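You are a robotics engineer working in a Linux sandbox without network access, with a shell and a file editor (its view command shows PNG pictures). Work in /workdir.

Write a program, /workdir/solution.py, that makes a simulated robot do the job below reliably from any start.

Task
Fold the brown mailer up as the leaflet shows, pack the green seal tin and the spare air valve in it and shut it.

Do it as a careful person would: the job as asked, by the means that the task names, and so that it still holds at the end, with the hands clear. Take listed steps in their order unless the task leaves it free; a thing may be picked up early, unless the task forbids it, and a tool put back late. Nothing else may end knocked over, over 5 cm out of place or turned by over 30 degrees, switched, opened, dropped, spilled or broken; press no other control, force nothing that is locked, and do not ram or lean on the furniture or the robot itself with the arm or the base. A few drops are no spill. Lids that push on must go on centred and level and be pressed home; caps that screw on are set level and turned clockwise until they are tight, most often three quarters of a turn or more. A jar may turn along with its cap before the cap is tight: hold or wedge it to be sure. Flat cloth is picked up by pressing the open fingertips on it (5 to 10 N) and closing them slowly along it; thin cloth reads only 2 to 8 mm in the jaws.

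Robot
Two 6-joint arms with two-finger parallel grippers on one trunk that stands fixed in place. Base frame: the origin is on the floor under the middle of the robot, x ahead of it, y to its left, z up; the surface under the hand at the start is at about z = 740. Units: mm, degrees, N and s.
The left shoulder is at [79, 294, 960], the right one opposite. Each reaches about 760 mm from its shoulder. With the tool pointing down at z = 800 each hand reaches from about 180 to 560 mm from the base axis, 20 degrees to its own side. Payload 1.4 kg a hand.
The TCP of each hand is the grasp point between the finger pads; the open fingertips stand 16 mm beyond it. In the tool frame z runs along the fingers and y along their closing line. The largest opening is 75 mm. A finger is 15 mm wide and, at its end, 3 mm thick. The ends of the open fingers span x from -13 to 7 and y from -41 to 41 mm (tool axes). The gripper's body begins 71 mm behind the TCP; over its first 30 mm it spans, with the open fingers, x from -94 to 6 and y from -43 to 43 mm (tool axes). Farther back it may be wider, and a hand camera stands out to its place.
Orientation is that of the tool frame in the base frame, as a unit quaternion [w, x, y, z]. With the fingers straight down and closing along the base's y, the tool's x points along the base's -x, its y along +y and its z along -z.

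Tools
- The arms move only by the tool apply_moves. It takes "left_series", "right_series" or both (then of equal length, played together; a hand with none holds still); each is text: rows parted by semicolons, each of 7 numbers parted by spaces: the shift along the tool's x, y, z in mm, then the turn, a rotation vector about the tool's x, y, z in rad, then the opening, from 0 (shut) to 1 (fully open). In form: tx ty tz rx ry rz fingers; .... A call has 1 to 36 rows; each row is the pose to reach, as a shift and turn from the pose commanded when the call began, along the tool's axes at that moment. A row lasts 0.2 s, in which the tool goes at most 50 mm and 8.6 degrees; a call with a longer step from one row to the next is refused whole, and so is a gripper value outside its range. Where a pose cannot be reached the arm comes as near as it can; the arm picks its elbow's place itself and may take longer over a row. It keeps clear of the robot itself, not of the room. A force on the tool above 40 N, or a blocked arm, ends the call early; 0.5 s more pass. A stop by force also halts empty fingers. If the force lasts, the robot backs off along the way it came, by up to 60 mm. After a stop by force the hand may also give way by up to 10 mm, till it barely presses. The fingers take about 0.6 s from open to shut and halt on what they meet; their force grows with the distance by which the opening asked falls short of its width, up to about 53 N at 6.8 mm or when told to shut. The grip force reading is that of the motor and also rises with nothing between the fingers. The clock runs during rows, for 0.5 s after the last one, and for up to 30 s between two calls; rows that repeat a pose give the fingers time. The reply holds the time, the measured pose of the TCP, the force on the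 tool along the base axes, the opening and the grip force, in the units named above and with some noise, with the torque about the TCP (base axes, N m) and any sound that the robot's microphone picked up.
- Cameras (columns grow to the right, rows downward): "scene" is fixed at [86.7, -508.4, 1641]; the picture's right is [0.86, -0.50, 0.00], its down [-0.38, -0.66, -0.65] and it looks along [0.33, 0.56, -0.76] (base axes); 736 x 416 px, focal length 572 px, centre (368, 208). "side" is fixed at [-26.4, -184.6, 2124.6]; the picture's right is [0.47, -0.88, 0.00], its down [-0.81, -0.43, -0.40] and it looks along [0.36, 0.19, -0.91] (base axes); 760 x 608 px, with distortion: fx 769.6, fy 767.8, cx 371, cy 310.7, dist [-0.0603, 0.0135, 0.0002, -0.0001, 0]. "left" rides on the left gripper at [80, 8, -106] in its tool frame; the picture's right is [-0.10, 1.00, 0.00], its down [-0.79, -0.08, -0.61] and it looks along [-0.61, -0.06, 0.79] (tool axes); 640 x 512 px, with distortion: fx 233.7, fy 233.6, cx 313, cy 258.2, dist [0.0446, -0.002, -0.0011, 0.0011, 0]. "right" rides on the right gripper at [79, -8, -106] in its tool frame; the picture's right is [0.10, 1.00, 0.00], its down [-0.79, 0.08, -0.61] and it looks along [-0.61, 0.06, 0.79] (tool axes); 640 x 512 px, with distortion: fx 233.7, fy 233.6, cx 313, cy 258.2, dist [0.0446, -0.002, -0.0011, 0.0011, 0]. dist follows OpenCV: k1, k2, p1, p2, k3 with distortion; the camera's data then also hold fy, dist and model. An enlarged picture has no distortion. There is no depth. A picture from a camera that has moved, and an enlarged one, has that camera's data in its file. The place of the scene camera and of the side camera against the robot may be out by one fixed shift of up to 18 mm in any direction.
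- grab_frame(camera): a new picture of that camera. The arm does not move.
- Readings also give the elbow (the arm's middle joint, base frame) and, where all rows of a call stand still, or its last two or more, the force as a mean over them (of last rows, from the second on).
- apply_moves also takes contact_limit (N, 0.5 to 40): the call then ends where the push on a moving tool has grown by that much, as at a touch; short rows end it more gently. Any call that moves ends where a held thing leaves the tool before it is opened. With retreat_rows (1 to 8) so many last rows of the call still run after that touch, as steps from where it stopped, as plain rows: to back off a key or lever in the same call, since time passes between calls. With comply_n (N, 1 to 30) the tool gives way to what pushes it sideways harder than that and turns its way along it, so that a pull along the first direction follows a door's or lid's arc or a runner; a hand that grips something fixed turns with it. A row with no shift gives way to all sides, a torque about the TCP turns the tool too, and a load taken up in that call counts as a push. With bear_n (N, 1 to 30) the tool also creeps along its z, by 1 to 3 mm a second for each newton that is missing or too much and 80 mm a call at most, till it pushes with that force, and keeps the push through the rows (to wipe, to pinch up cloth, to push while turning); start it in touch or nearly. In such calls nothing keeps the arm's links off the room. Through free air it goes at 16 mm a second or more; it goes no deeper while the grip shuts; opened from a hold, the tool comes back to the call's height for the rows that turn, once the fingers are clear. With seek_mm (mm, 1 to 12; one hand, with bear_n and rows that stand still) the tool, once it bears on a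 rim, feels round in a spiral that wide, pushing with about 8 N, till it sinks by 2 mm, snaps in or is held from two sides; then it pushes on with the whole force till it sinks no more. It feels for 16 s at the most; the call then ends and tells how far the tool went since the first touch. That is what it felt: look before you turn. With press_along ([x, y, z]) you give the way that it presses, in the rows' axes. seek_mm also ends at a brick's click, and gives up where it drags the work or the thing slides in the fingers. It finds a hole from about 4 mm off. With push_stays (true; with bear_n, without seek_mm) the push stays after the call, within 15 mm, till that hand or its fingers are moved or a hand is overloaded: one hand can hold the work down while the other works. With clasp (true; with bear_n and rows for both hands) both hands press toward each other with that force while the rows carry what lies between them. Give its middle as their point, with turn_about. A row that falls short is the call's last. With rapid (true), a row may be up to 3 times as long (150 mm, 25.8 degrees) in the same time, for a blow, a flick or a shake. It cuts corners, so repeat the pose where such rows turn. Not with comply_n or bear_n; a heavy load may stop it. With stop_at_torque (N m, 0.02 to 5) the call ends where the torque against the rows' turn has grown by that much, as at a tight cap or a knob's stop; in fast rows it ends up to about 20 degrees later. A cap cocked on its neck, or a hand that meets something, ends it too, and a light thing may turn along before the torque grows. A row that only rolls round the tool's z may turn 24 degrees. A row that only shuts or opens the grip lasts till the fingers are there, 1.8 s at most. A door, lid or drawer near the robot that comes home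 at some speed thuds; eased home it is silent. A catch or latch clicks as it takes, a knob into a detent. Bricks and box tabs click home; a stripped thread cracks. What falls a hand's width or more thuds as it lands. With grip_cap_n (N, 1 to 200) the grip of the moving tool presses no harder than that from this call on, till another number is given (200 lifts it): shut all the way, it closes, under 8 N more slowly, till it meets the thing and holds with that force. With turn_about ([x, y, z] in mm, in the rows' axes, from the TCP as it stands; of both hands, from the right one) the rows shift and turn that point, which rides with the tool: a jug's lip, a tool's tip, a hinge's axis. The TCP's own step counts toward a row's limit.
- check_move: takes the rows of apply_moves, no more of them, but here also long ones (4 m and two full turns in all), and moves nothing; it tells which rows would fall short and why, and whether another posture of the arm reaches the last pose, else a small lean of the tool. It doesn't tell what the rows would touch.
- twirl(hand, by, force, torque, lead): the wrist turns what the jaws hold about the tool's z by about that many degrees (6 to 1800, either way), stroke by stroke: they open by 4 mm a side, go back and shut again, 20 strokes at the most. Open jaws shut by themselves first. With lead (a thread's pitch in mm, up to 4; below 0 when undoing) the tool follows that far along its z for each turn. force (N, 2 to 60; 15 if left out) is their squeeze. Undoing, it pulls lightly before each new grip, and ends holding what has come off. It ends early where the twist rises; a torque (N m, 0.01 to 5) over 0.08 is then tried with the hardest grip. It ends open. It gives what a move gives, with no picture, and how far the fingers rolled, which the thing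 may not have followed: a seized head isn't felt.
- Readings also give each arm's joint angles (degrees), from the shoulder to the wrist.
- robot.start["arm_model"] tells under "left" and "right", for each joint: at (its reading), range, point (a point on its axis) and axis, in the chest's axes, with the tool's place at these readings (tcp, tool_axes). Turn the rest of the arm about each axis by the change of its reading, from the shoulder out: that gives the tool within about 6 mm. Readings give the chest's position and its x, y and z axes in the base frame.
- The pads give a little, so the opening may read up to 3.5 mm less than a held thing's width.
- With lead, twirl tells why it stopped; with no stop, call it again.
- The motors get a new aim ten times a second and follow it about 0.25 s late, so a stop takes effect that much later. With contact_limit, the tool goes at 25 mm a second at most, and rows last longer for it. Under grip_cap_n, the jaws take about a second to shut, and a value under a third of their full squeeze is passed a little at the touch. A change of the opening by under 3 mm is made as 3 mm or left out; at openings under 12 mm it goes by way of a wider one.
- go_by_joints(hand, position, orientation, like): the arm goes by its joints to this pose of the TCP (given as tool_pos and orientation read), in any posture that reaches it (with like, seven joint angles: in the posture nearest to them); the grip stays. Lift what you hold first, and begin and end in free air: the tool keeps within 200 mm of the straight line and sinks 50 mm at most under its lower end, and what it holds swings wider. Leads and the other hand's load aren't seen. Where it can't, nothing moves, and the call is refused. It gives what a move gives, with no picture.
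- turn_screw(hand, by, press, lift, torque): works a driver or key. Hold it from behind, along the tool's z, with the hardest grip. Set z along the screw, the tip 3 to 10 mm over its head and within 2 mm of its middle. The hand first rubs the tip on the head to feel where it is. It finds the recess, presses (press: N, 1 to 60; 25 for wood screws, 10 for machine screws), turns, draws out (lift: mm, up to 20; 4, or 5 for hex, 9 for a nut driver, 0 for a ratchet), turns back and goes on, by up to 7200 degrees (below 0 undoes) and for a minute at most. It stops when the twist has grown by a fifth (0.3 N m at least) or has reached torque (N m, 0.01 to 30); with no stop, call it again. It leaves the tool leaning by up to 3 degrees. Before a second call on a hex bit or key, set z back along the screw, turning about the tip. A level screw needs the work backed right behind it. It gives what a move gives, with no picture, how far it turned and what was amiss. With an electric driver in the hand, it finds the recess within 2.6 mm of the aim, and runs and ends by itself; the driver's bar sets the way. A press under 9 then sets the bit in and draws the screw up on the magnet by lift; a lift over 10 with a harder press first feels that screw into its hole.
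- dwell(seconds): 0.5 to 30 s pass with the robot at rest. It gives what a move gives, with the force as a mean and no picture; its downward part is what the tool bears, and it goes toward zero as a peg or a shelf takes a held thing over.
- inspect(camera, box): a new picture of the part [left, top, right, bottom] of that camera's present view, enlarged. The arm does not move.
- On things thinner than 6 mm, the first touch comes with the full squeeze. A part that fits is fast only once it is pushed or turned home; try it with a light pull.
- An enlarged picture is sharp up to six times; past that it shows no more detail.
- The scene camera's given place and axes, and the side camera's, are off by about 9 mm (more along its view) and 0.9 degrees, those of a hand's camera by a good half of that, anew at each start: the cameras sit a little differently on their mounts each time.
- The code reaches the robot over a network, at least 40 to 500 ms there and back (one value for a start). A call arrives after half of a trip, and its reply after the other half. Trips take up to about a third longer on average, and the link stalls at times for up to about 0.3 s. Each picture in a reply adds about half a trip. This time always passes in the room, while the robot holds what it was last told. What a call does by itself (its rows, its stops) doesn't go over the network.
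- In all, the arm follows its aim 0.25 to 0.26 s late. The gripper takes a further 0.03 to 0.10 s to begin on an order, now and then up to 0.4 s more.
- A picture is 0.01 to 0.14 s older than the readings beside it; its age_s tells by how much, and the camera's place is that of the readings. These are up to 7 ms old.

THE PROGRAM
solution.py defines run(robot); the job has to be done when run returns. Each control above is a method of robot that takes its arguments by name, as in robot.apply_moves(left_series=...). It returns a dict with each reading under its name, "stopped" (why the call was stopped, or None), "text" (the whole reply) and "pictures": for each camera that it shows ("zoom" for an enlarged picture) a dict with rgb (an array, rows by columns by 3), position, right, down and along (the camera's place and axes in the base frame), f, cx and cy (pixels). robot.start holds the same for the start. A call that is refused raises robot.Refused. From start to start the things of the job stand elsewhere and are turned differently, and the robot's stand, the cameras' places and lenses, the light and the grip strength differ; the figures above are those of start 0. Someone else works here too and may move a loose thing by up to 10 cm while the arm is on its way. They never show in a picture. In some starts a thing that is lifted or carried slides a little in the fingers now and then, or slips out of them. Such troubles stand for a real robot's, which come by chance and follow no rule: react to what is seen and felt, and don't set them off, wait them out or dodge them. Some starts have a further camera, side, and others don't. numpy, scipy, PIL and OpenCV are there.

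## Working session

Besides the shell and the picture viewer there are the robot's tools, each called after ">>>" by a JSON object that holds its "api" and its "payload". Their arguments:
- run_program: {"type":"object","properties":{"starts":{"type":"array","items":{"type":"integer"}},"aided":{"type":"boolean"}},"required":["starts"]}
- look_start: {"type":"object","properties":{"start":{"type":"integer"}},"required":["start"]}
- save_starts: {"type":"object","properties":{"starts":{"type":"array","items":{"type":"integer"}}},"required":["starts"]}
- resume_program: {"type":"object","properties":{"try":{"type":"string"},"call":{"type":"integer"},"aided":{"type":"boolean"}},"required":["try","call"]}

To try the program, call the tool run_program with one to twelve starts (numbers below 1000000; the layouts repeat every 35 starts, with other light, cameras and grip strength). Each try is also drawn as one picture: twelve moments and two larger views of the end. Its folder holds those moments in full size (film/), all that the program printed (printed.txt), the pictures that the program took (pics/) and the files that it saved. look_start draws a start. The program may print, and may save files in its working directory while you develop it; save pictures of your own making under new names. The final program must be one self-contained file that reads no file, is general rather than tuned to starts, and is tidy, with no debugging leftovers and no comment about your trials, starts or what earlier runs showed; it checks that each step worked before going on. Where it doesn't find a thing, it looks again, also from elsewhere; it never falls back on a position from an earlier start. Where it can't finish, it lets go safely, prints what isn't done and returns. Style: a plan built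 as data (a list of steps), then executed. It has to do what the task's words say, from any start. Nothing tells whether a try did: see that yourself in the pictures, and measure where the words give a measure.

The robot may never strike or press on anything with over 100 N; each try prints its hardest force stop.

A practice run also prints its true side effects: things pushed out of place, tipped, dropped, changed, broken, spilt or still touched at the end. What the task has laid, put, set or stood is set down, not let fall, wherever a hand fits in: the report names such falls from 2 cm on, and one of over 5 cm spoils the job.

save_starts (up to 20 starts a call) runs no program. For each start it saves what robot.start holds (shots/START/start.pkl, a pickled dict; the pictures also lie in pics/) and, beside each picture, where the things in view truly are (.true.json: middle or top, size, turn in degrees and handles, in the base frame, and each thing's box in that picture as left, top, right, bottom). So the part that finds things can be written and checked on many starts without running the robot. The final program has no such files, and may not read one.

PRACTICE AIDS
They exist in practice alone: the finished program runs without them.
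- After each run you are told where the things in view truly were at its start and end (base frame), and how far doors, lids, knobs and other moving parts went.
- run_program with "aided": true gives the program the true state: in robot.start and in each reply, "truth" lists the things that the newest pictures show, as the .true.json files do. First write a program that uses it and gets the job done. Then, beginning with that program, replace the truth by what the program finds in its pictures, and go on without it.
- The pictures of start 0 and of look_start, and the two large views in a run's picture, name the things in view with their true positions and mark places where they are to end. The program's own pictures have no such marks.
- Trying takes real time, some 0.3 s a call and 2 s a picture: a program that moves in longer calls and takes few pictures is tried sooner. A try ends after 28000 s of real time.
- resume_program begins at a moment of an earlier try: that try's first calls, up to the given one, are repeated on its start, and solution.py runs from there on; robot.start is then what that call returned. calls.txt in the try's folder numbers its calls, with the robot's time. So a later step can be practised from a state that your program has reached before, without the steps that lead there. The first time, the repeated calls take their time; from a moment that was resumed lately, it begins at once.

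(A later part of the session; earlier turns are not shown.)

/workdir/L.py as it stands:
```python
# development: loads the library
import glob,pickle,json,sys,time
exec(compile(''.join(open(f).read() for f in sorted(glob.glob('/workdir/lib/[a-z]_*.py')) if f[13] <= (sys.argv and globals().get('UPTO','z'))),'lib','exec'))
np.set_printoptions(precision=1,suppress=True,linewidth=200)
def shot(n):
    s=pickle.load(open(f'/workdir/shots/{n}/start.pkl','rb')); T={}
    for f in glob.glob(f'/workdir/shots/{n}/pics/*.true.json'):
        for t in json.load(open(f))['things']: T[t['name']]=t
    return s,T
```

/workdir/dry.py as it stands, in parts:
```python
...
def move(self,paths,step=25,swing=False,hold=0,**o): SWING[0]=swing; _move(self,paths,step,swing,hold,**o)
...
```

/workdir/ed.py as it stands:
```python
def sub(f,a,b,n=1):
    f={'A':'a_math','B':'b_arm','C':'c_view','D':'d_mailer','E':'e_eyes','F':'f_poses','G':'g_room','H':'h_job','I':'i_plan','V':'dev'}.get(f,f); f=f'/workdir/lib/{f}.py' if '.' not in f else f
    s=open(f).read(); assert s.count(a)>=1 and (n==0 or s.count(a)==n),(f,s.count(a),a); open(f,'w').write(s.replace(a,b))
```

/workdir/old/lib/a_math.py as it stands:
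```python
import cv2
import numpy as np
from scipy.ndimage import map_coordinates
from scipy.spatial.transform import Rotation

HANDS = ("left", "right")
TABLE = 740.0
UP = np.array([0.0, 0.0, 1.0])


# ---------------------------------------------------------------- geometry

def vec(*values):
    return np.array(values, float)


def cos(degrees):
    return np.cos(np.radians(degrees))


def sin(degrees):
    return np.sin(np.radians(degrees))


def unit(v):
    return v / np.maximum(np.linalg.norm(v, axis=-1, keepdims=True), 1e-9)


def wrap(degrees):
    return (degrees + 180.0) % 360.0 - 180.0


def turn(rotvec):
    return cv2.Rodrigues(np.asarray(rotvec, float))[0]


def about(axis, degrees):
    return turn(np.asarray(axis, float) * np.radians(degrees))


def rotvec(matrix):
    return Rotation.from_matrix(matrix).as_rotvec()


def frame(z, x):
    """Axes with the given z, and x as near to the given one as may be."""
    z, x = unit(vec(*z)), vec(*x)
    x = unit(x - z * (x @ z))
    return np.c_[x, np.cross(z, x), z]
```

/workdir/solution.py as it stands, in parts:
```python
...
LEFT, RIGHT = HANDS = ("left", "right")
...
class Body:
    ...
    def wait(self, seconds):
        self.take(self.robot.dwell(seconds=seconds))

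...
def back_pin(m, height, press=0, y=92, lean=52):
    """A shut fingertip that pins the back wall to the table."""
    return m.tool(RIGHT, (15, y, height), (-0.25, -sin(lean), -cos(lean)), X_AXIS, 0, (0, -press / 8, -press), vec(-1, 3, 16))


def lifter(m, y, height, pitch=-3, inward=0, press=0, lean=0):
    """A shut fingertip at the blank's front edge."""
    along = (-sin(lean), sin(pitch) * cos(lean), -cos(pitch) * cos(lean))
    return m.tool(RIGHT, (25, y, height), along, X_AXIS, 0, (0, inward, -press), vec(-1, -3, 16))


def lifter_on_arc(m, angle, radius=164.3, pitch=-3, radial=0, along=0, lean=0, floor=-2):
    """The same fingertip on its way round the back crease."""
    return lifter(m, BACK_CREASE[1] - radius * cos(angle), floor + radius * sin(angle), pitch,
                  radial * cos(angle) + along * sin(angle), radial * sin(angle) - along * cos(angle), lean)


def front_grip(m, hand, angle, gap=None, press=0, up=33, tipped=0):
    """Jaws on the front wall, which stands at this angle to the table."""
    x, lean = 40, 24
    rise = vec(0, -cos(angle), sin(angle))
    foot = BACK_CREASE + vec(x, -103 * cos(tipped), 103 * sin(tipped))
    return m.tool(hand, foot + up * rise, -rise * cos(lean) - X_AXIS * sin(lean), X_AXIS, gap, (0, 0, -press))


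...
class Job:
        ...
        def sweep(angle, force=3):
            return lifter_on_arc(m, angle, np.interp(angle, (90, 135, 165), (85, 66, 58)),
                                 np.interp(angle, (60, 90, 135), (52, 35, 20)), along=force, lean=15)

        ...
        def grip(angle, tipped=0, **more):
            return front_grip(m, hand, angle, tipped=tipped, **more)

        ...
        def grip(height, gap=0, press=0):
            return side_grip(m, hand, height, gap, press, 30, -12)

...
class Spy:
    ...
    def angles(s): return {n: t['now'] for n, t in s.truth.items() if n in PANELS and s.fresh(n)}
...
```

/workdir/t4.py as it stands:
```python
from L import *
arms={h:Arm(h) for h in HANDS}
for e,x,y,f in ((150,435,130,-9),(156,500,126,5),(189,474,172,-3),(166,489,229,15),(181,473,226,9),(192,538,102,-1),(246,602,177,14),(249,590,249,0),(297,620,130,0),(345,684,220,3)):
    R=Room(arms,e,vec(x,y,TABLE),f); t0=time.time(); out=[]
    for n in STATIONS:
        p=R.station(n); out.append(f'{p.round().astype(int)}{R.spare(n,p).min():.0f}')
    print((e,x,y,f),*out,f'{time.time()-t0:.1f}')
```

```bash
cd /workdir; cat > /tmp/e.py <<'E'
from ed import sub
sub('H','''        self.move({RIGHT: [back_pin(m, 10), back_pin(m, 20, y=230), back_pin(m, 110, y=260, lean=35)]}, step=15)
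        self.move({LEFT: [sweep(angle) for angle in (145, 155, 165)]}, step=8)
        body.wait(10)
        self.move({LEFT: [sweep(angle, 0) for angle in np.linspace(150, 90, 4)] + [lifter(m, -60, 120, 20)]}, step=20)
        self.move({LEFT: lifter(m, -180, 150, 10)}, step=25)
        m.angles["back"] = 98
''','''        body.wait(3)
        self.move({LEFT: [sweep(angle, 0) for angle in np.linspace(130, 70, 4)] + [lifter(m, -100, 120, 20)]}, step=20)
        self.move({LEFT: lifter(m, -180, 150, 10), RIGHT: [back_pin(m, 25), back_pin(m, 130, y=150, lean=25)]}, step=25)
        m.angles["back"] = 78
''')
sub('H',"np.interp(angle, (90, 135, 165), (85, 66, 58))","np.interp(angle, (90, 135), (85, 66))")
sub('H',"(52, 35, 20))","(52, 35, 12))")
sub('G',"lifter_on_arc(m, 165, 58, 20, lean=15)","lifter_on_arc(m, 133, 66, 12, lean=15)")
sub('G',"back_pin(m, 20, y=230), front_grip(m, RIGHT, 100, up=100, tipped=100),","back_pin(m, 130, y=150, lean=25), front_grip(m, RIGHT, 80, up=100, tipped=80), front_grip(m, RIGHT, 152, tipped=152),")
sub('H','''        self.move({hand: [grip(90 - 4 * part, tipped * part) for part in np.linspace(1, 0, 7)[1:]]}, step=15)
''','''        self.move({hand: [grip(angle, angle, press=3) for angle in np.linspace(tipped, 152, 7)[1:]]}, step=15)
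        self.body.wait(8)
        self.move({hand: [grip(angle, angle, press=1) for angle in (135, 120, 105, 90)] + [grip(90, angle) for angle in range(75, -1, -15)]}, step=15)
''')
E
python3 /tmp/e.py;  python3 dry.py 5 6 17 8 2>&1 | cut -c1-170; python3 t4.py | cut -c1-50; for r in 075_start17 075_start2 075_start4 075_start10; do echo $r; sed -n '/== 4/,/== 5/p' runs/$r/log.txt | cut -c1-120 | head -12; done; grep -n "for pitch\|for _ in range(12\|def pry" -A3 runs/075_start17/solution.py | head -30; ls runs/083*/pics | grep png | head -12 | tr '\n' ' '
```

```text
layout 17 edge 249.0 {'tin': (array([373., 213.]), -3.0), 'valve': (array([ 382., -257.]), 108.0)} (array([633., 244., 740.]), -6)
   5 raise_front:1432 rlid -1 j5-lid row 8/9; rpanel -1 j5-lid
   5 raise_front:1434 rlid -1 body-lid row 0/9
   time 206
layout 8 edge 150.0 {'tin': (array([231., 227.]), -59.0), 'valve': (array([ 278., -334.]), -161.0)} (array([435., 130., 740.]), -9)
   5 raise_front:1430 hands 23 carriage-j5 row 23/24
   5 raise_front:1432 rlid -1 motor-lid row 6/9; rpanel -1 carriage-lid
   5 raise_front:1434 rlid -1 body-lid row 0/9; hands 23 carriage-j5 row 8/9
   5 carry:1076<raise_front:1438 hands 20 carriage-j5 row 0/21
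   time 209
(150, 435, 130, -9) [382 -66 187]39 [ 393 -261  -8
(156, 500, 126, 5) [410 -45 183]51 [ 410 -226  -89
(189, 474, 172, -3) [410 -45 183]51 [ 405 -203  -8
(166, 489, 229, 15) [410 -45 183]51 [ 415 -130  -8
(181, 473, 226, 9) [410 -45 183]51 [ 413 -147  -88
(192, 538, 102, -1) [410 -45 183]47 [ 411 -230  -8
(246, 602, 177, 14) [410 -45 183]51 [ 415 -130  -8
(249, 590, 249, 0) [410 -45 183]51 [ 415 -130  -89
(297, 620, 130, 0) [410 -45 183]51 [ 415 -130  -89
(345, 684, 220, 3) [430 -45 183]40 [ 425 -130  -89
075_start17
 104  173 == 4 raise the back wall
 107  177  loc raise_back:1345 [ 405  -46 -174] err [-2.3 -1.8  0.8] back=-0(-0)  mis 0.01 0.3s 
 112  186  loc raise_back:1350 [ 405  -46 -174] err [-3.6 -2.2  0.8] back=-0(-2)  mis 0.00 0.3s 
 119  199  loc raise_back:1350 [ 405  -46 -174] err [-3.7 -1.9  0.9] back=0(-2)  mis 0.00 0.3s 
 126  211  loc raise_back:1350 [ 405  -46 -174] err [-3.6 -2.2  0.7] back=0(-2)  mis 0.00 0.3s 
 133  224  loc raise_back:1350 [ 405  -45 -174] err [-3.7 -2.9  0.8] back=0(-2)  mis 0.00 0.3s 
 140  236  loc raise_back:1350 [ 405  -45 -174] err [-3.6 -2.7  0.7] back=0(-2)  mis 0.00 0.3s 
 147  248  loc raise_back:1350 [ 405  -45 -174] err [-3.8 -2.6  0.7] back=0(-2)  mis 0.00 0.3s 
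 154  261  loc raise_back:1350 [ 405  -45 -174] err [-3.3 -3.   0.8] back=8(-2)  mis 0.00 0.3s 
 159  269  loc scoop_front_edge:1391 [ 404  -46 -174] err [-5.8 -2.9  1.6] front=5 back=32(+0)  mis 0.00 0.3s 
 167  296  loc raise_back:1369 [ 403  -46 -174] err [-2.4 -0.5  0.7] back=80(-1)  mis 0.01 0.3s 
 167  296 == 5 raise the front wall
075_start2
 117  197 == 4 raise the back wall
 119  197  loc raise_back:1345 [ 415  -47 -175] err [-4.3  1.8  0.8] back=-0(-0)  mis 0.01 0.3s 
 124  207  loc raise_back:1350 [ 415  -47 -175] err [-5.3  1.2  0.7] back=-0(-2)  mis 0.00 0.3s 
 131  219  loc raise_back:1350 [ 415  -47 -175] err [-5.1  1.3  0.6] back=0(-2)  mis 0.00 0.3s 
 138  231  loc raise_back:1350 [ 415  -48 -176] err [-5.8  1.5  1.4] back=6(-2)  mis 0.00 0.3s 
 143  238  loc scoop_front_edge:1391 [ 412  -51 -174] err [-5.3 -0.4  0.5] front=6 back=28(-0)  mis 0.00 0.3s 
 151  264  loc raise_back:1369 [ 430  -57 -175] err [-4.5  2.8  0.9] back=76(-0)  mis 0.01 0.3s 
 151  264 == 5 raise the front wall
075_start4
 123  240 == 4 raise the back wall
 125  240  loc raise_back:1345 [ 415  -46 -177] err [-4.  -4.1 -0.3] back=-0(-0)  mis 0.01 0.3s 
 130  253  loc raise_back:1350 [ 415  -46 -177] err [-4.3 -3.7 -0.4] back=-0(-2)  mis 0.00 0.3s 
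 137  267  loc raise_back:1350 [ 415  -46 -177] err [-4.1 -4.  -0.5] back=0(-2)  mis 0.00 0.3s 
 144  281  loc raise_back:1350 [ 415  -47 -177] err [-4.3 -3.5 -0.4] back=7(-1)  mis 0.00 0.3s 
 149  290  loc scoop_front_edge:1391 [ 413  -48 -176] err [-6.3 -5.2 -0. ] front=6 back=29(-0)  mis 0.02 0.3s BAD
 157  317  loc raise_back:1369 [ 413  -49 -176] err [-3.7 -3.3 -0.5] back=78(-1)  mis 0.01 0.3s 
 157  317 == 5 raise the front wall
075_start10
 183  371 == 4 raise the back wall
 185  371  loc raise_back:1345 [420 -37 178] err [-5.  -9.  -1.4] back=-0(-0)  mis 0.00 0.3s BAD
 190  384  loc raise_back:1350 [421 -37 177] err [-10.1  -8.7  -0.8] back=0(-2)  mis 0.00 0.3s BAD
 197  398  loc raise_back:1350 [421 -38 177] err [-9.7 -8.3 -0.9] back=0(-2)  mis 0.00 0.2s BAD
 204  412  loc raise_back:1350 [421 -37 177] err [-9.2 -8.7 -0.9] back=0(-3)  mis 0.00 0.3s BAD
 211  426  loc raise_back:1350 [421 -37 177] err [-8.  -8.9 -0.9] back=-0(-4)  mis 0.00 0.3s BAD
 218  439  loc raise_back:1350 [421 -37 177] err [-9.4 -9.  -1. ] back=0(-3)  mis 0.00 0.3s BAD
 225  453  loc raise_back:1350 [421 -37 177] err [-8.3 -9.4 -1. ] back=-0(-3)  mis 0.00 0.3s BAD
 232  467  loc raise_back:1350 [421 -37 177] err [-8.9 -8.8 -1. ] back=0(-4)  mis 0.00 0.3s BAD
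 239  481  loc raise_back:1350 [421 -37 177] err [-7.8 -9.1 -1.2] back=0(-4)  mis 0.00 0.3s BAD
 246  494  loc raise_back:1350 [421 -37 177] err [-9.1 -8.5 -1.2] back=0(-3)  mis 0.00 0.3s BAD
 253  508  loc raise_back:1350 [421 -37 177] err [-8.6 -8.6 -1.3] back=0(-3)  mis 0.00 0.3s BAD
1372:    def pry_front_edge(self):
1373-        """Lifts the front edge by the fingertip's friction, so that it stays a little off the table."""
1374-        m = self.mailer
1375-        self.move({LEFT: [lifter(m, -119, 10), lifter(m, -119, -2, press=2)]}, step=6)
127_right.png 129_left.png 131_right.png 135_left.png 136_right.png 143_left.png 144_right.png 151_left.png 152_right.png 159_left.png 160_right.png 167_left.png 
```

```bash
cd /workdir; ls; wc -l lib/*.py; cat lib/a_math.py lib/b_arm.py
```

```text
L.py
calib.py
clear.py
col.py
dry.py
ed.py
env.py
feas.py
fingerfit.py
fingerfit2.py
fit2.py
geo.py
lib
mk.py
old
pics
plan.py
rect.py
rooms.pkl
runs
sh.py
sheet.py
shots
solution.py
src
start0
summ.py
t1.py
t2.py
t3.py
t4.py
top.py
v
x
   88 lib/a_math.py
  252 lib/b_arm.py
  160 lib/c_view.py
  175 lib/d_mailer.py
  132 lib/dev.py
   68 lib/e_eyes.py
  122 lib/f_poses.py
   85 lib/g_room.py
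  716 lib/h_job.py
   55 lib/i_plan.py
 1853 total
"""Folds a flat mailer into a box with two arms, packs a tin and a valve in it and shuts it."""
from dataclasses import dataclass

import cv2
import numpy as np
from scipy.ndimage import map_coordinates
from scipy.optimize import least_squares
from scipy.spatial.transform import Rotation

LEFT, RIGHT = HANDS = ("left", "right")
SIDE = {LEFT: -1, RIGHT: 1}
OTHER = {LEFT: RIGHT, RIGHT: LEFT}
TIN, VALVE = "tin", "valve"
SIZE = {TIN: np.array([53.0, 53.0]), VALVE: np.array([31.0, 68.0])}
TABLE = 740.0
UP = np.array([0.0, 0.0, 1.0])


class Failed(Exception):
    """A step has not had its effect."""


def require(condition, complaint):
    if not condition:
        raise Failed(complaint)


# ---------------------------------------------------------------- geometry (mm, degrees)

def vec(*values):
    return np.array(values, float)


def cos(degrees):
    return np.cos(np.radians(degrees))


def sin(degrees):
    return np.sin(np.radians(degrees))


def heading(v):
    return np.degrees(np.arctan2(v[1], v[0]))


def level(degrees):
    return vec(cos(degrees), sin(degrees), 0)


def unit(v):
    return v / np.maximum(np.linalg.norm(v, axis=-1, keepdims=True), 1e-9)


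def wrap(degrees):
    return (degrees + 180.0) % 360.0 - 180.0


def turn(rotvec):
    return cv2.Rodrigues(np.asarray(rotvec, float))[0]


def about(axis, degrees):
    return turn(np.asarray(axis, float) * np.radians(degrees))


def rotvec(matrix):
    return Rotation.from_matrix(matrix).as_rotvec()


def frame(z, x):
    """Axes with the given z, and x as near to the given one as may be."""
    z, x = unit(vec(*z)), vec(*x)
    x = unit(x - z * (x @ z))
    return np.c_[x, np.cross(z, x), z]


def refine(residuals, x, mean, spread, scale, rounds=3):
    """Robust Gauss-Newton steps under a Gaussian prior; gives the estimate and its information."""
    prior = np.diag(spread ** -2.0)
    for _ in range(rounds):
        r = residuals(x)
        J = np.array([(residuals(x + 0.01 * e) - r) / 0.01 for e in np.eye(len(x))]).T
        weight = 1 / (scale ** 2 + r ** 2)
        information = J.T @ (J * weight[:, None]) + prior
        x = x - np.linalg.solve(information, J.T @ (weight * r) + prior @ (x - mean))
    return x, information


# ---------------------------------------------------------------- the arms

UPPER_ARM, FOREARM, WRIST_LINK, SHOULDER_OFFSET, ELBOW_BEND = 264.0, 252.2, 74.1, 20.0, 13.8
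WRIST_IN_TOOL = vec(-44, 0, -166.2)
TIP = vec(-1, 0, 16)
JOINT_LOW, JOINT_HIGH = vec(-140, -80, 20, -86, -84, -115), vec(140, 116, 170, 86, 84, 115)
FRICTION_LAG = vec(0.0, 0.35, 0.35, 0.75, 0.65, 0.7)
STIFFNESS = vec(300, 200, 200, 17, 17, 12)
# Joint offsets (degrees), give of shoulder, elbow and wrist under weight, tool offset (mm).
CALIBRATION_SPREAD = vec(1, 1.5, 1.5, 2.5, 2.5, 3, 0.3, 0.6, 0.8, 1.5, 1.5, 1.5)


class Arm:
    """Kinematics of one arm, with what is known of its errors. Joint angles are in degrees."""

    def __init__(self, hand):
        self.hand = hand
        self.shoulder = vec(60, -300 * SIDE[hand], 960)
        self.calibration = np.zeros(len(CALIBRATION_SPREAD))
        self.mount = np.zeros(6)
        self.command = None
        self.adrift = False
        self.aim = None
        self.of = TIP
        self.push = np.zeros(3)
        self.opening = 1.0
        self.lead = np.zeros(6)
        self.trim = np.zeros(6)

    def solve(self, p, R):
        w = p + R @ WRIST_IN_TOOL - self.shoulder
        yaw = heading(w)
        out, across, z = level(yaw), level(yaw + 90), R[:, 2]
        lean = np.degrees(np.arctan2(z @ out, z[2])) % 360
        side = np.degrees(np.arcsin(np.clip(z @ across, -1, 1)))
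        r, h = w @ out - SHOULDER_OFFSET - WRIST_LINK * sin(lean), w[2] - WRIST_LINK * cos(lean)
        bend = (r * r + h * h - UPPER_ARM ** 2 - FOREARM ** 2) / (2 * UPPER_ARM * FOREARM)
        elbow = np.degrees(np.arccos(np.clip(bend, -1, 1)))
        lift = np.degrees(np.arctan2(r, h) - np.arctan2(FOREARM * sin(elbow), UPPER_ARM + FOREARM * cos(elbow)))
        x = out * cos(lean) - UP * sin(lean)
        roll = np.degrees(np.arctan2(R[:, 0] @ np.cross(z, x), R[:, 0] @ x))
        return vec(yaw, lift, elbow + ELBOW_BEND, lean - lift - elbow - ELBOW_BEND, side, roll)

    def chain(self, q):
        """The places of shoulder, elbow, forearm's end and wrist, and the tool's axes."""
        out, across = level(q[0]), level(q[0] + 90)
        points, lean = [self.shoulder + SHOULDER_OFFSET * out], q[1] + q[2] + q[3]
        for length, angle in ((UPPER_ARM, q[1]), (FOREARM, q[1] + q[2] - ELBOW_BEND), (WRIST_LINK, lean)):
            points.append(points[-1] + length * (out * sin(angle) + UP * cos(angle)))
        z = (out * sin(lean) + UP * cos(lean)) * cos(q[4]) + across * sin(q[4])
        x = out * cos(lean) - UP * sin(lean)
        x = x * cos(q[5]) + np.cross(z, x) * sin(q[5])
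        return np.array(points), np.c_[x, np.cross(z, x), z]

    def forward(self, q):
        points, R = self.chain(q)
        return points[3] - R @ WRIST_IN_TOOL, R

    def error(self, q, calibration):
        points, R = self.chain(q)
        reach = (np.r_[points, [points[3] + 56 * R[:, 2]]] @ level(q[0])) / 100
        load = [sum(mass * (reach[at] - reach[joint]) for at, mass in ((1, 1.0), (2, 0.8), (4, 1.0)) if at > joint)
                for joint in range(3)]
        return calibration[:6] + np.r_[0, calibration[6:9] * (load - vec(10, 4, 0)), 0, 0]

    def true_pose(self, q, calibration=None):
        """Where the tool really is when the motors read q."""
        calibration = self.calibration if calibration is None else calibration
        p, R = self.forward(q + self.error(q, calibration))
        return p + R @ calibration[9:], R

    def motors(self, p, R):
        """The motor readings at which the tool really is at this pose."""
        q = self.solve(p - R @ self.calibration[9:], R)
        return q - self.error(q - self.calibration[:6], self.calibration)

    def strain(self, q, push, of):
        """How far the soft joints must be sent beyond q for a point of the tool to push with this force."""
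        if not push.any():
            return np.zeros(6)
        tips = np.array([p + R @ of for p, R in map(self.forward, [q, *(q + 0.1 * np.eye(6))])])
        torque = (tips[1:] - tips[0]) @ push / 1000 / np.radians(0.1)
        return np.degrees(torque / STIFFNESS)


class Pose:
    """A tool pose in the base frame, the fingers' opening in mm (None keeps it) and the fingertip's push in N."""

    def __init__(self, point, axes, gap=None, of=TIP, push=(0, 0, 0)):
        self.p, self.R, self.gap, self.of, self.push = point - axes @ of, axes, gap, of, vec(*push)

    def at(self, of):
        return self.p + self.R @ of

    @property
    def tip(self):
        return self.at(self.of)

    def moved(self, shift=(0, 0, 0), gap=None, push=(0, 0, 0)):
        return Pose(self.tip + shift, self.R, self.gap if gap is None else gap, self.of, push)

    def turned(self, centre, rotation, gap=None, push=(0, 0, 0)):
        return Pose(centre + rotation @ (self.tip - centre), rotation @ self.R, gap, self.of, push)


class Body:
    """Moves both arms through true poses and keeps their readings."""

    def __init__(self, robot):
        self.robot = robot
        self.arms = {hand: Arm(hand) for hand in HANDS}
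        self.reply = robot.start
        self.clicks = 0
        for hand, arm in self.arms.items():
            arm.opening = self.gap(hand) / 75
            self.resync(hand)

    def reading(self, hand):
        w, x, y, z = self.reply[hand + "_orientation"]
        return vec(*self.reply[hand + "_tool_pos"]), Rotation.from_quat([x, y, z, w]).as_matrix()

    def joints(self, hand):
        return self.arms[hand].solve(*self.reading(hand))

    def pose(self, hand):
        arm = self.arms[hand]
        p, R = arm.true_pose(self.joints(hand))
        return Pose(p + R @ arm.of, R, of=arm.of)

    def aimed(self, hand):
        arm = self.arms[hand]
        p, R = arm.true_pose(arm.aim)
        return Pose(p + R @ arm.of, R, of=arm.of, push=arm.push)

    def lag(self, hand):
        """How far the fingertip stands from where it was sent."""
        return self.pose(hand).tip - self.aimed(hand).tip

    def gap(self, hand):
        return self.reply[hand + "_finger_gap"]

    def resync(self, hand):
        arm = self.arms[hand]
        arm.command, arm.aim = self.reading(hand), self.joints(hand)
        arm.lead, arm.push = np.zeros(6), np.zeros(3)

    def jump(self, hand, pose):
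        """Goes to a pose in free air by the joints, which also fixes the commanded pose."""
        arm = self.arms[hand]
        q = arm.motors(pose.p, pose.R)
        p, R = arm.forward(q)
        x, y, z, w = Rotation.from_matrix(R).as_quat()
        self.take(self.robot.go_by_joints(hand=hand, position=[float(v) for v in p],
                                          orientation=[float(v) for v in (w, x, y, z)]))
        arm.command, arm.aim, arm.lead, arm.push, arm.adrift = (p, R), q, np.zeros(6), np.zeros(3), False

    def rows(self, paths, step, swing):
        """Cuts the paths into rows of joint angles and openings, played together."""
        now = {hand: (self.aimed(hand), self.arms[hand].opening) for hand in paths}
        rows = {hand: [] for hand in paths}
        for i in range(max(map(len, paths.values()))):
            legs, count = {}, 1
            for hand, path in paths.items():
                (a, opening), b, arm = now[hand], path[min(i, len(path) - 1)], self.arms[hand]
                qa, qb = arm.motors(a.p, a.R), arm.motors(b.p, b.R)
                turned = rotvec(a.R.T @ b.R)
                way, angle = np.linalg.norm(b.tip - a.at(b.of)), np.degrees(np.linalg.norm(turned))
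                if swing:
                    stations = [arm.forward(qa + f * (qb - qa)) for f in np.linspace(0, 1, 7)]
                    way = 6 * max(np.linalg.norm(v[0] - u[0]) for u, v in zip(stations, stations[1:]))
                    angle = 6 * np.degrees(max(np.linalg.norm(rotvec(u[1].T @ v[1])) for u, v in zip(stations, stations[1:])))
                change = np.linalg.norm(b.push - a.push)
                count = max(count, int(np.ceil(max(way / step, angle / 6.5, change / (4 + step / 4)))))
                now[hand] = b, opening if b.gap is None else b.gap / 75
                legs[hand] = a, b, qa, qb, turned, opening
            for hand, (a, b, qa, qb, turned, opening) in legs.items():
                for f in np.arange(1, count + 1) / count:
                    at = Pose(a.at(b.of) + f * (b.tip - a.at(b.of)), a.R @ turn(f * turned), of=b.of)
                    p, R = at.p, at.R
                    if swing:
                        p, R = self.arms[hand].true_pose(qa + f * (qb - qa))
                        p = p + UP * max(0, (at.tip - p - R @ b.of)[2])
                    q = self.arms[hand].motors(p, R)
                    rows[hand].append((q, opening + f * (now[hand][1] - opening), a.push + f * (b.push - a.push), b.of))
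        return rows

    def move(self, paths, step=25, swing=False, hold=0, **options):
        """Leads the fingertips along straight lines or, with swing, by the joints but no lower than those lines."""
        paths = {hand: path if isinstance(path, list) else [path] for hand, path in paths.items()}
        for hand in paths:
            if swing and self.arms[hand].adrift:
                self.jump(hand, self.pose(hand))
        rows = {hand: row + row[-1:] * hold for hand, row in self.rows(paths, step, swing).items()}
        sent = {}
        for hand, row in rows.items():
            arm, sent[hand] = self.arms[hand], []
            before, lead = arm.aim, arm.lead
            for q, opening, push, arm.of in row:
                lead = np.clip(lead + 3 * (q - before), -FRICTION_LAG, FRICTION_LAG)
                sent[hand].append((arm.forward(q + lead + arm.trim + arm.strain(q, push, arm.of)), opening, q, lead, push))
                before = q
        self.play(sent, options)

    def play(self, sent, options):
        while any(sent.values()):
            count = min(36, *map(len, sent.values()))
            for hand, row in sent.items():
                R0 = self.arms[hand].command[1]
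                count = min([count] + [i for i in range(1, count) if np.trace(R0.T @ row[i][0][1]) < -0.6])
            series = {}
            for hand, row in sent.items():
                p0, R0 = self.arms[hand].command
                lines, last = [], (p0, R0)
                for (p, R), opening, *_ in row[:count]:
                    shift, turned = p - last[0], rotvec(last[1].T @ R)
                    part = min(1, 49 / (np.linalg.norm(shift) + 1e-9), 0.148 / (np.linalg.norm(turned) + 1e-9))
                    last = last[0] + part * shift, last[1] @ turn(part * turned)
                    numbers = *(R0.T @ (last[0] - p0)), *rotvec(R0.T @ last[1]), np.clip(opening, 0, 1)
                    lines.append(" ".join(f"{v:.5f}" for v in numbers))
                series[hand + "_series"] = "; ".join(lines)
                arm = self.arms[hand]
                arm.command, (_, arm.opening, arm.aim, arm.lead, arm.push) = last, row[count - 1]
            self.take(self.robot.apply_moves(**series, **options))
            for hand in sent:
                self.arms[hand].adrift |= hand + " hand out of reach" in self.reply["text"]
            stopped = self.reply["stopped"]
            if stopped:
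                for hand in sent:
                    self.resync(hand)
                require("held thing" in stopped, stopped)
                count = max(1, min(count, int(stopped.split("row ")[1].split()[0])))
            sent = {hand: row[count:] for hand, row in sent.items()}

    def take(self, reply):
        self.reply = reply
        self.clicks += any("heard" in line and "click" in line for line in reply["text"].splitlines())

    def wait(self, seconds):
        self.take(self.robot.dwell(seconds=seconds))

    def settle(self, *hands, within=1.0):
        """Trims the commands till the free fingertips stand where they were sent."""
        for _ in range(4):
            off = [hand for hand in hands if np.linalg.norm(self.lag(hand)) > within]
            if not off:
                return
            for hand in off:
                arm = self.arms[hand]
                arm.trim = np.clip(arm.trim + 0.9 * (arm.aim - self.joints(hand)), -3, 3)
            self.move({hand: self.aimed(hand) for hand in off})
```

```bash
cd /workdir; cat lib/f_poses.py lib/i_plan.py
```

```text
# ---------------------------------------------------------------- poses of the hands
# Those that take a hand are written for the right one and mirrored for the left.

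X_AXIS = vec(1, 0, 0)
PACKING_LEAN = 26


def pointing(point, camera, lean, gap=None, push=(0, 0, 0)):
    """Fingers down, leaning toward the camera, which stands at this heading from them."""
    side = level(camera)
    return Pose(point, frame(-side * sin(lean) - UP * cos(lean), side), gap, push=push)


def lookout(hand, m):
    """Open fingers that point at the mailer from the hand's own side."""
    s, (x, y) = SIDE[hand], np.clip(m.place[:2], (410, -240), (460, 60))
    return Pose(vec(x - 95, y - 170 * s, TABLE + 150), frame((0.35, 0.55 * s, -0.75), (-0.5, -0.8 * s, 0)), 75)


def calibration_tour(hand, x, y):
    s = -SIDE[hand]
    for ahead, aside, height, yaw, inward, forward in (
            (0, 20, 110, 0, 0, 0), (0, 40, 50, -45, 0, 0), (-20, 40, 50, 0, 35, 0), (0, 20, 50, 90, 30, 0),
            (0, 40, 50, 60, 0, 0), (20, 40, 50, 0, -5, 35), (-60, 70, 50, 20, -15, -5), (-30, 90, 60, -10, 50, 10)):
        axes = about(X_AXIS, -s * inward) @ about((0, 1, 0), -forward) @ about(UP, -s * yaw) @ np.diag([-1.0, 1, -1])
        yield Pose(vec(np.clip(x, 350, 410) + ahead, s * (aside + max(s * y, -20)), TABLE + height), axes, 75)


def back_pin(m, height, press=0, y=92, lean=52):
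    """A shut fingertip that pins the back wall to the table."""
    return m.tool(RIGHT, (15, y, height), (-0.25, -sin(lean), -cos(lean)), X_AXIS, 0, (0, -press / 8, -press), vec(-1, 3, 16))


def lifter(m, y, height, pitch=-3, inward=0, press=0, lean=0):
    """A shut fingertip at the blank's front edge."""
    along = (-sin(lean), sin(pitch) * cos(lean), -cos(pitch) * cos(lean))
    return m.tool(RIGHT, (25, y, height), along, X_AXIS, 0, (0, inward, -press), vec(-1, -3, 16))


def lifter_on_arc(m, angle, radius=164.3, pitch=-3, radial=0, along=0, lean=0, floor=-2):
    """The same fingertip on its way round the back crease."""
    return lifter(m, BACK_CREASE[1] - radius * cos(angle), floor + radius * sin(angle), pitch,
                  radial * cos(angle) + along * sin(angle), radial * sin(angle) - along * cos(angle), lean)


def front_grip(m, hand, angle, gap=None, press=0, up=33, tipped=0):
    """Jaws on the front wall, which stands at this angle to the table."""
    x, lean = 40, 24
    rise = vec(0, -cos(angle), sin(angle))
    foot = BACK_CREASE + vec(x, -103 * cos(tipped), 103 * sin(tipped))
    return m.tool(hand, foot + up * rise, -rise * cos(lean) - X_AXIS * sin(lean), X_AXIS, gap, (0, 0, -press))


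def leaning(m, hand, point, outward, forward, camera, gap=0, push=(0, 0, 0)):
    along = (-np.tan(np.radians(outward)), np.tan(np.radians(forward)), -1)
    return m.tool(hand, point, along, level(camera), gap, push)


def ear_pusher(m, hand, end, angle, forward, camera, radius, height, force=0):
    """A shut fingertip behind the front (end -1) or back (end 1) ear, folded so far."""
    point = (90 + radius * cos(angle) + 8 * sin(angle), end * (51.5 - radius * sin(angle) + 8 * cos(angle)), height)
    return leaning(m, hand, point, 48, forward, camera, push=force * vec(-sin(angle), -end * cos(angle), 0))


def straddle(m, hand, x, height, outward=0, gap=0, push=(0, 0, 0), forward=30, y=-16):
    """Jaws across a side wall, placed by the inner fingertip."""
    pose = leaning(m, hand, (x, y, height), outward, forward, -90, gap, push)
    across = pose.R[:, 1] * np.sign(pose.R[:, 1] @ m.axes[:, 0] * SIDE[hand])
    return pose.moved(across * gap / 2, push=pose.push)


def side_raiser(m, hand, angle, outward, gap, force=1.5):
    """The inner fingertip under the side flap, raised so far."""
    radius = np.interp(angle, (10, 50), (108, 92))
    x, height = 93.3 + radius * cos(angle) + 4 * sin(angle), 1.5 + radius * sin(angle) - 4 * cos(angle)
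    return straddle(m, hand, x, height, outward, gap, force * vec(-sin(angle), 0, cos(angle)))


def side_roller(m, hand, angle, outward, gap, radius, force=3, press=0):
    """The inner fingertip on the inner wall, rolled so far over the outer one."""
    centre = vec(np.interp(angle, (0, 180), (93.3, 86.6)), np.interp(angle, (0, 90, 180), (63, 66, 63)))
    x, height = centre + radius * vec(-sin(angle), cos(angle)) + 2.5 * vec(cos(angle), sin(angle))
    return straddle(m, hand, x, height, outward, gap, -force * vec(cos(angle), 0, sin(angle)) - press * UP)


def side_grip(m, hand, height, gap=0, press=0, forward=32, y=-16):
    """Jaws centred on a standing side wall."""
    return straddle(m, hand, 90 - gap / 2, height, 0, gap, (0, 0, -press), forward, y)


def back_pusher(m, hand, back, x=74, behind=7, force=0):
    """A shut fingertip behind the lid's edge, while back wall and lid stand at this angle."""
    lean = about(X_AXIS, back - 90)
    return m.tool(hand, BACK_CREASE + lean @ (x, behind, 146), (-sin(52), 0, -cos(52)), (0, -0.3, 1), 0, lean @ (0, -force, 0))


def packer(m, hand, x, y, height):
    """Jaws that carry a thing over or into the box."""
    return m.tool(hand, (x, y, height), (0, sin(PACKING_LEAN), -cos(PACKING_LEAN)), (0, -1, 0))


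def lid_grip(m, hand, flap, up, x, lean, gap=None, press=0):
    """Jaws on the tuck flap, folded so far, over the upright lid; below the crease they hold the lid too."""
    rise = vec(0, -sin(flap), cos(flap))
    return m.tool(hand, LID_CREASE + vec(x, 0, 99.5) + up * rise, -rise * cos(lean) - X_AXIS * sin(lean), X_AXIS, gap, (0, 0, -press))


def wing_pusher(m, hand, angle, radius=32, behind=7, up=62, force=0):
    """A shut fingertip behind a wing of the upright lid, folded so far."""
    point = LID_CREASE + vec(82 + radius * cos(angle) + behind * sin(angle), behind * cos(angle) - radius * sin(angle), up)
    return m.tool(hand, point, (-sin(58), 0, -cos(58)), (0, -0.3, 1), 0, force * vec(-sin(angle), -cos(angle), 0))


def roof_grip(m, hand, lid, flap, gap=None, above=0, press=0):
    """Upright jaws over the flap's crease, the front fingertip on the flap and the other on the lid."""
    tip = LID_CREASE + 99.5 * vec(0, -sin(lid), cos(lid)) + 38 * vec(0, -sin(lid + flap), cos(lid + flap))
    tip = tip + (2 + above) * vec(0, cos(lid + flap), sin(lid + flap))
    if gap is None:
        gap = ((LID_CREASE - tip) @ vec(0, cos(lid), sin(lid)) + BOARD / 2) / cos(lid)
    return m.tool(hand, tip + vec(5, gap / 2, 0), (-sin(32), 0, -cos(32)), X_AXIS, gap, (0, 0, -press), vec(6, 0, 16))


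# ---------------------------------------------------------------- the plan

@dataclass
class Step:
    name: str
    action: object
    arguments: tuple = ()
    tries: int = 3


PLAN = [
    Step("find the blank and calibrate", Job.survey),
    Step("make room: the valve", Job.clear, (VALVE,), 5),
    Step("make room: the tin", Job.clear, (TIN,), 5),
    Step("turn the blank", Job.turn_blank),
    Step("raise the back wall", Job.raise_back),
    Step("raise the front wall", Job.raise_front),
    Step("fold the left ears in", Job.fold_ears, (LEFT,)),
    Step("crease the left side", Job.crease_side, (LEFT,), 1),
    Step("fold the right ears in", Job.fold_ears, (RIGHT,)),
    Step("crease the right side", Job.crease_side, (RIGHT,), 1),
    Step("stand the back wall upright", Job.erect_back, (RIGHT,)),
    Step("roll the right side in and lock it", Job.lock_side, (RIGHT,), 1),
    Step("roll the left side in and lock it", Job.lock_side, (LEFT,), 1),
    Step("pack the valve", Job.pack, (VALVE, 33), 5),
    Step("pack the tin", Job.pack, (TIN, 25), 5),
    Step("fold the right wing", Job.fold_wing, (RIGHT,)),
    Step("fold the left wing", Job.fold_wing, (LEFT,)),
    Step("fold the tuck flap", Job.fold_flap, (RIGHT,)),
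    Step("tuck the flap in", Job.tuck_flap, (RIGHT,)),
    Step("press the lid home", Job.press_lid, (RIGHT,)),
]


def carry_out(step, job, refusal):
    for _ in range(step.tries):
        try:
            step.action(job, *step.arguments)
            return True
        except (Failed, refusal) as trouble:
            print(f"{step.name}: {trouble}")
        try:
            job.let_go()
        except (Failed, refusal) as trouble:
            print(f"letting go: {trouble}")
    return False


def run(robot):
    job = Job(robot)
    for number, step in enumerate(PLAN):
        if not carry_out(step, job, robot.Refused):
            print("Not done:", "; ".join(rest.name for rest in PLAN[number:]))
            return
    print("The mailer is folded, packed and shut.")
```

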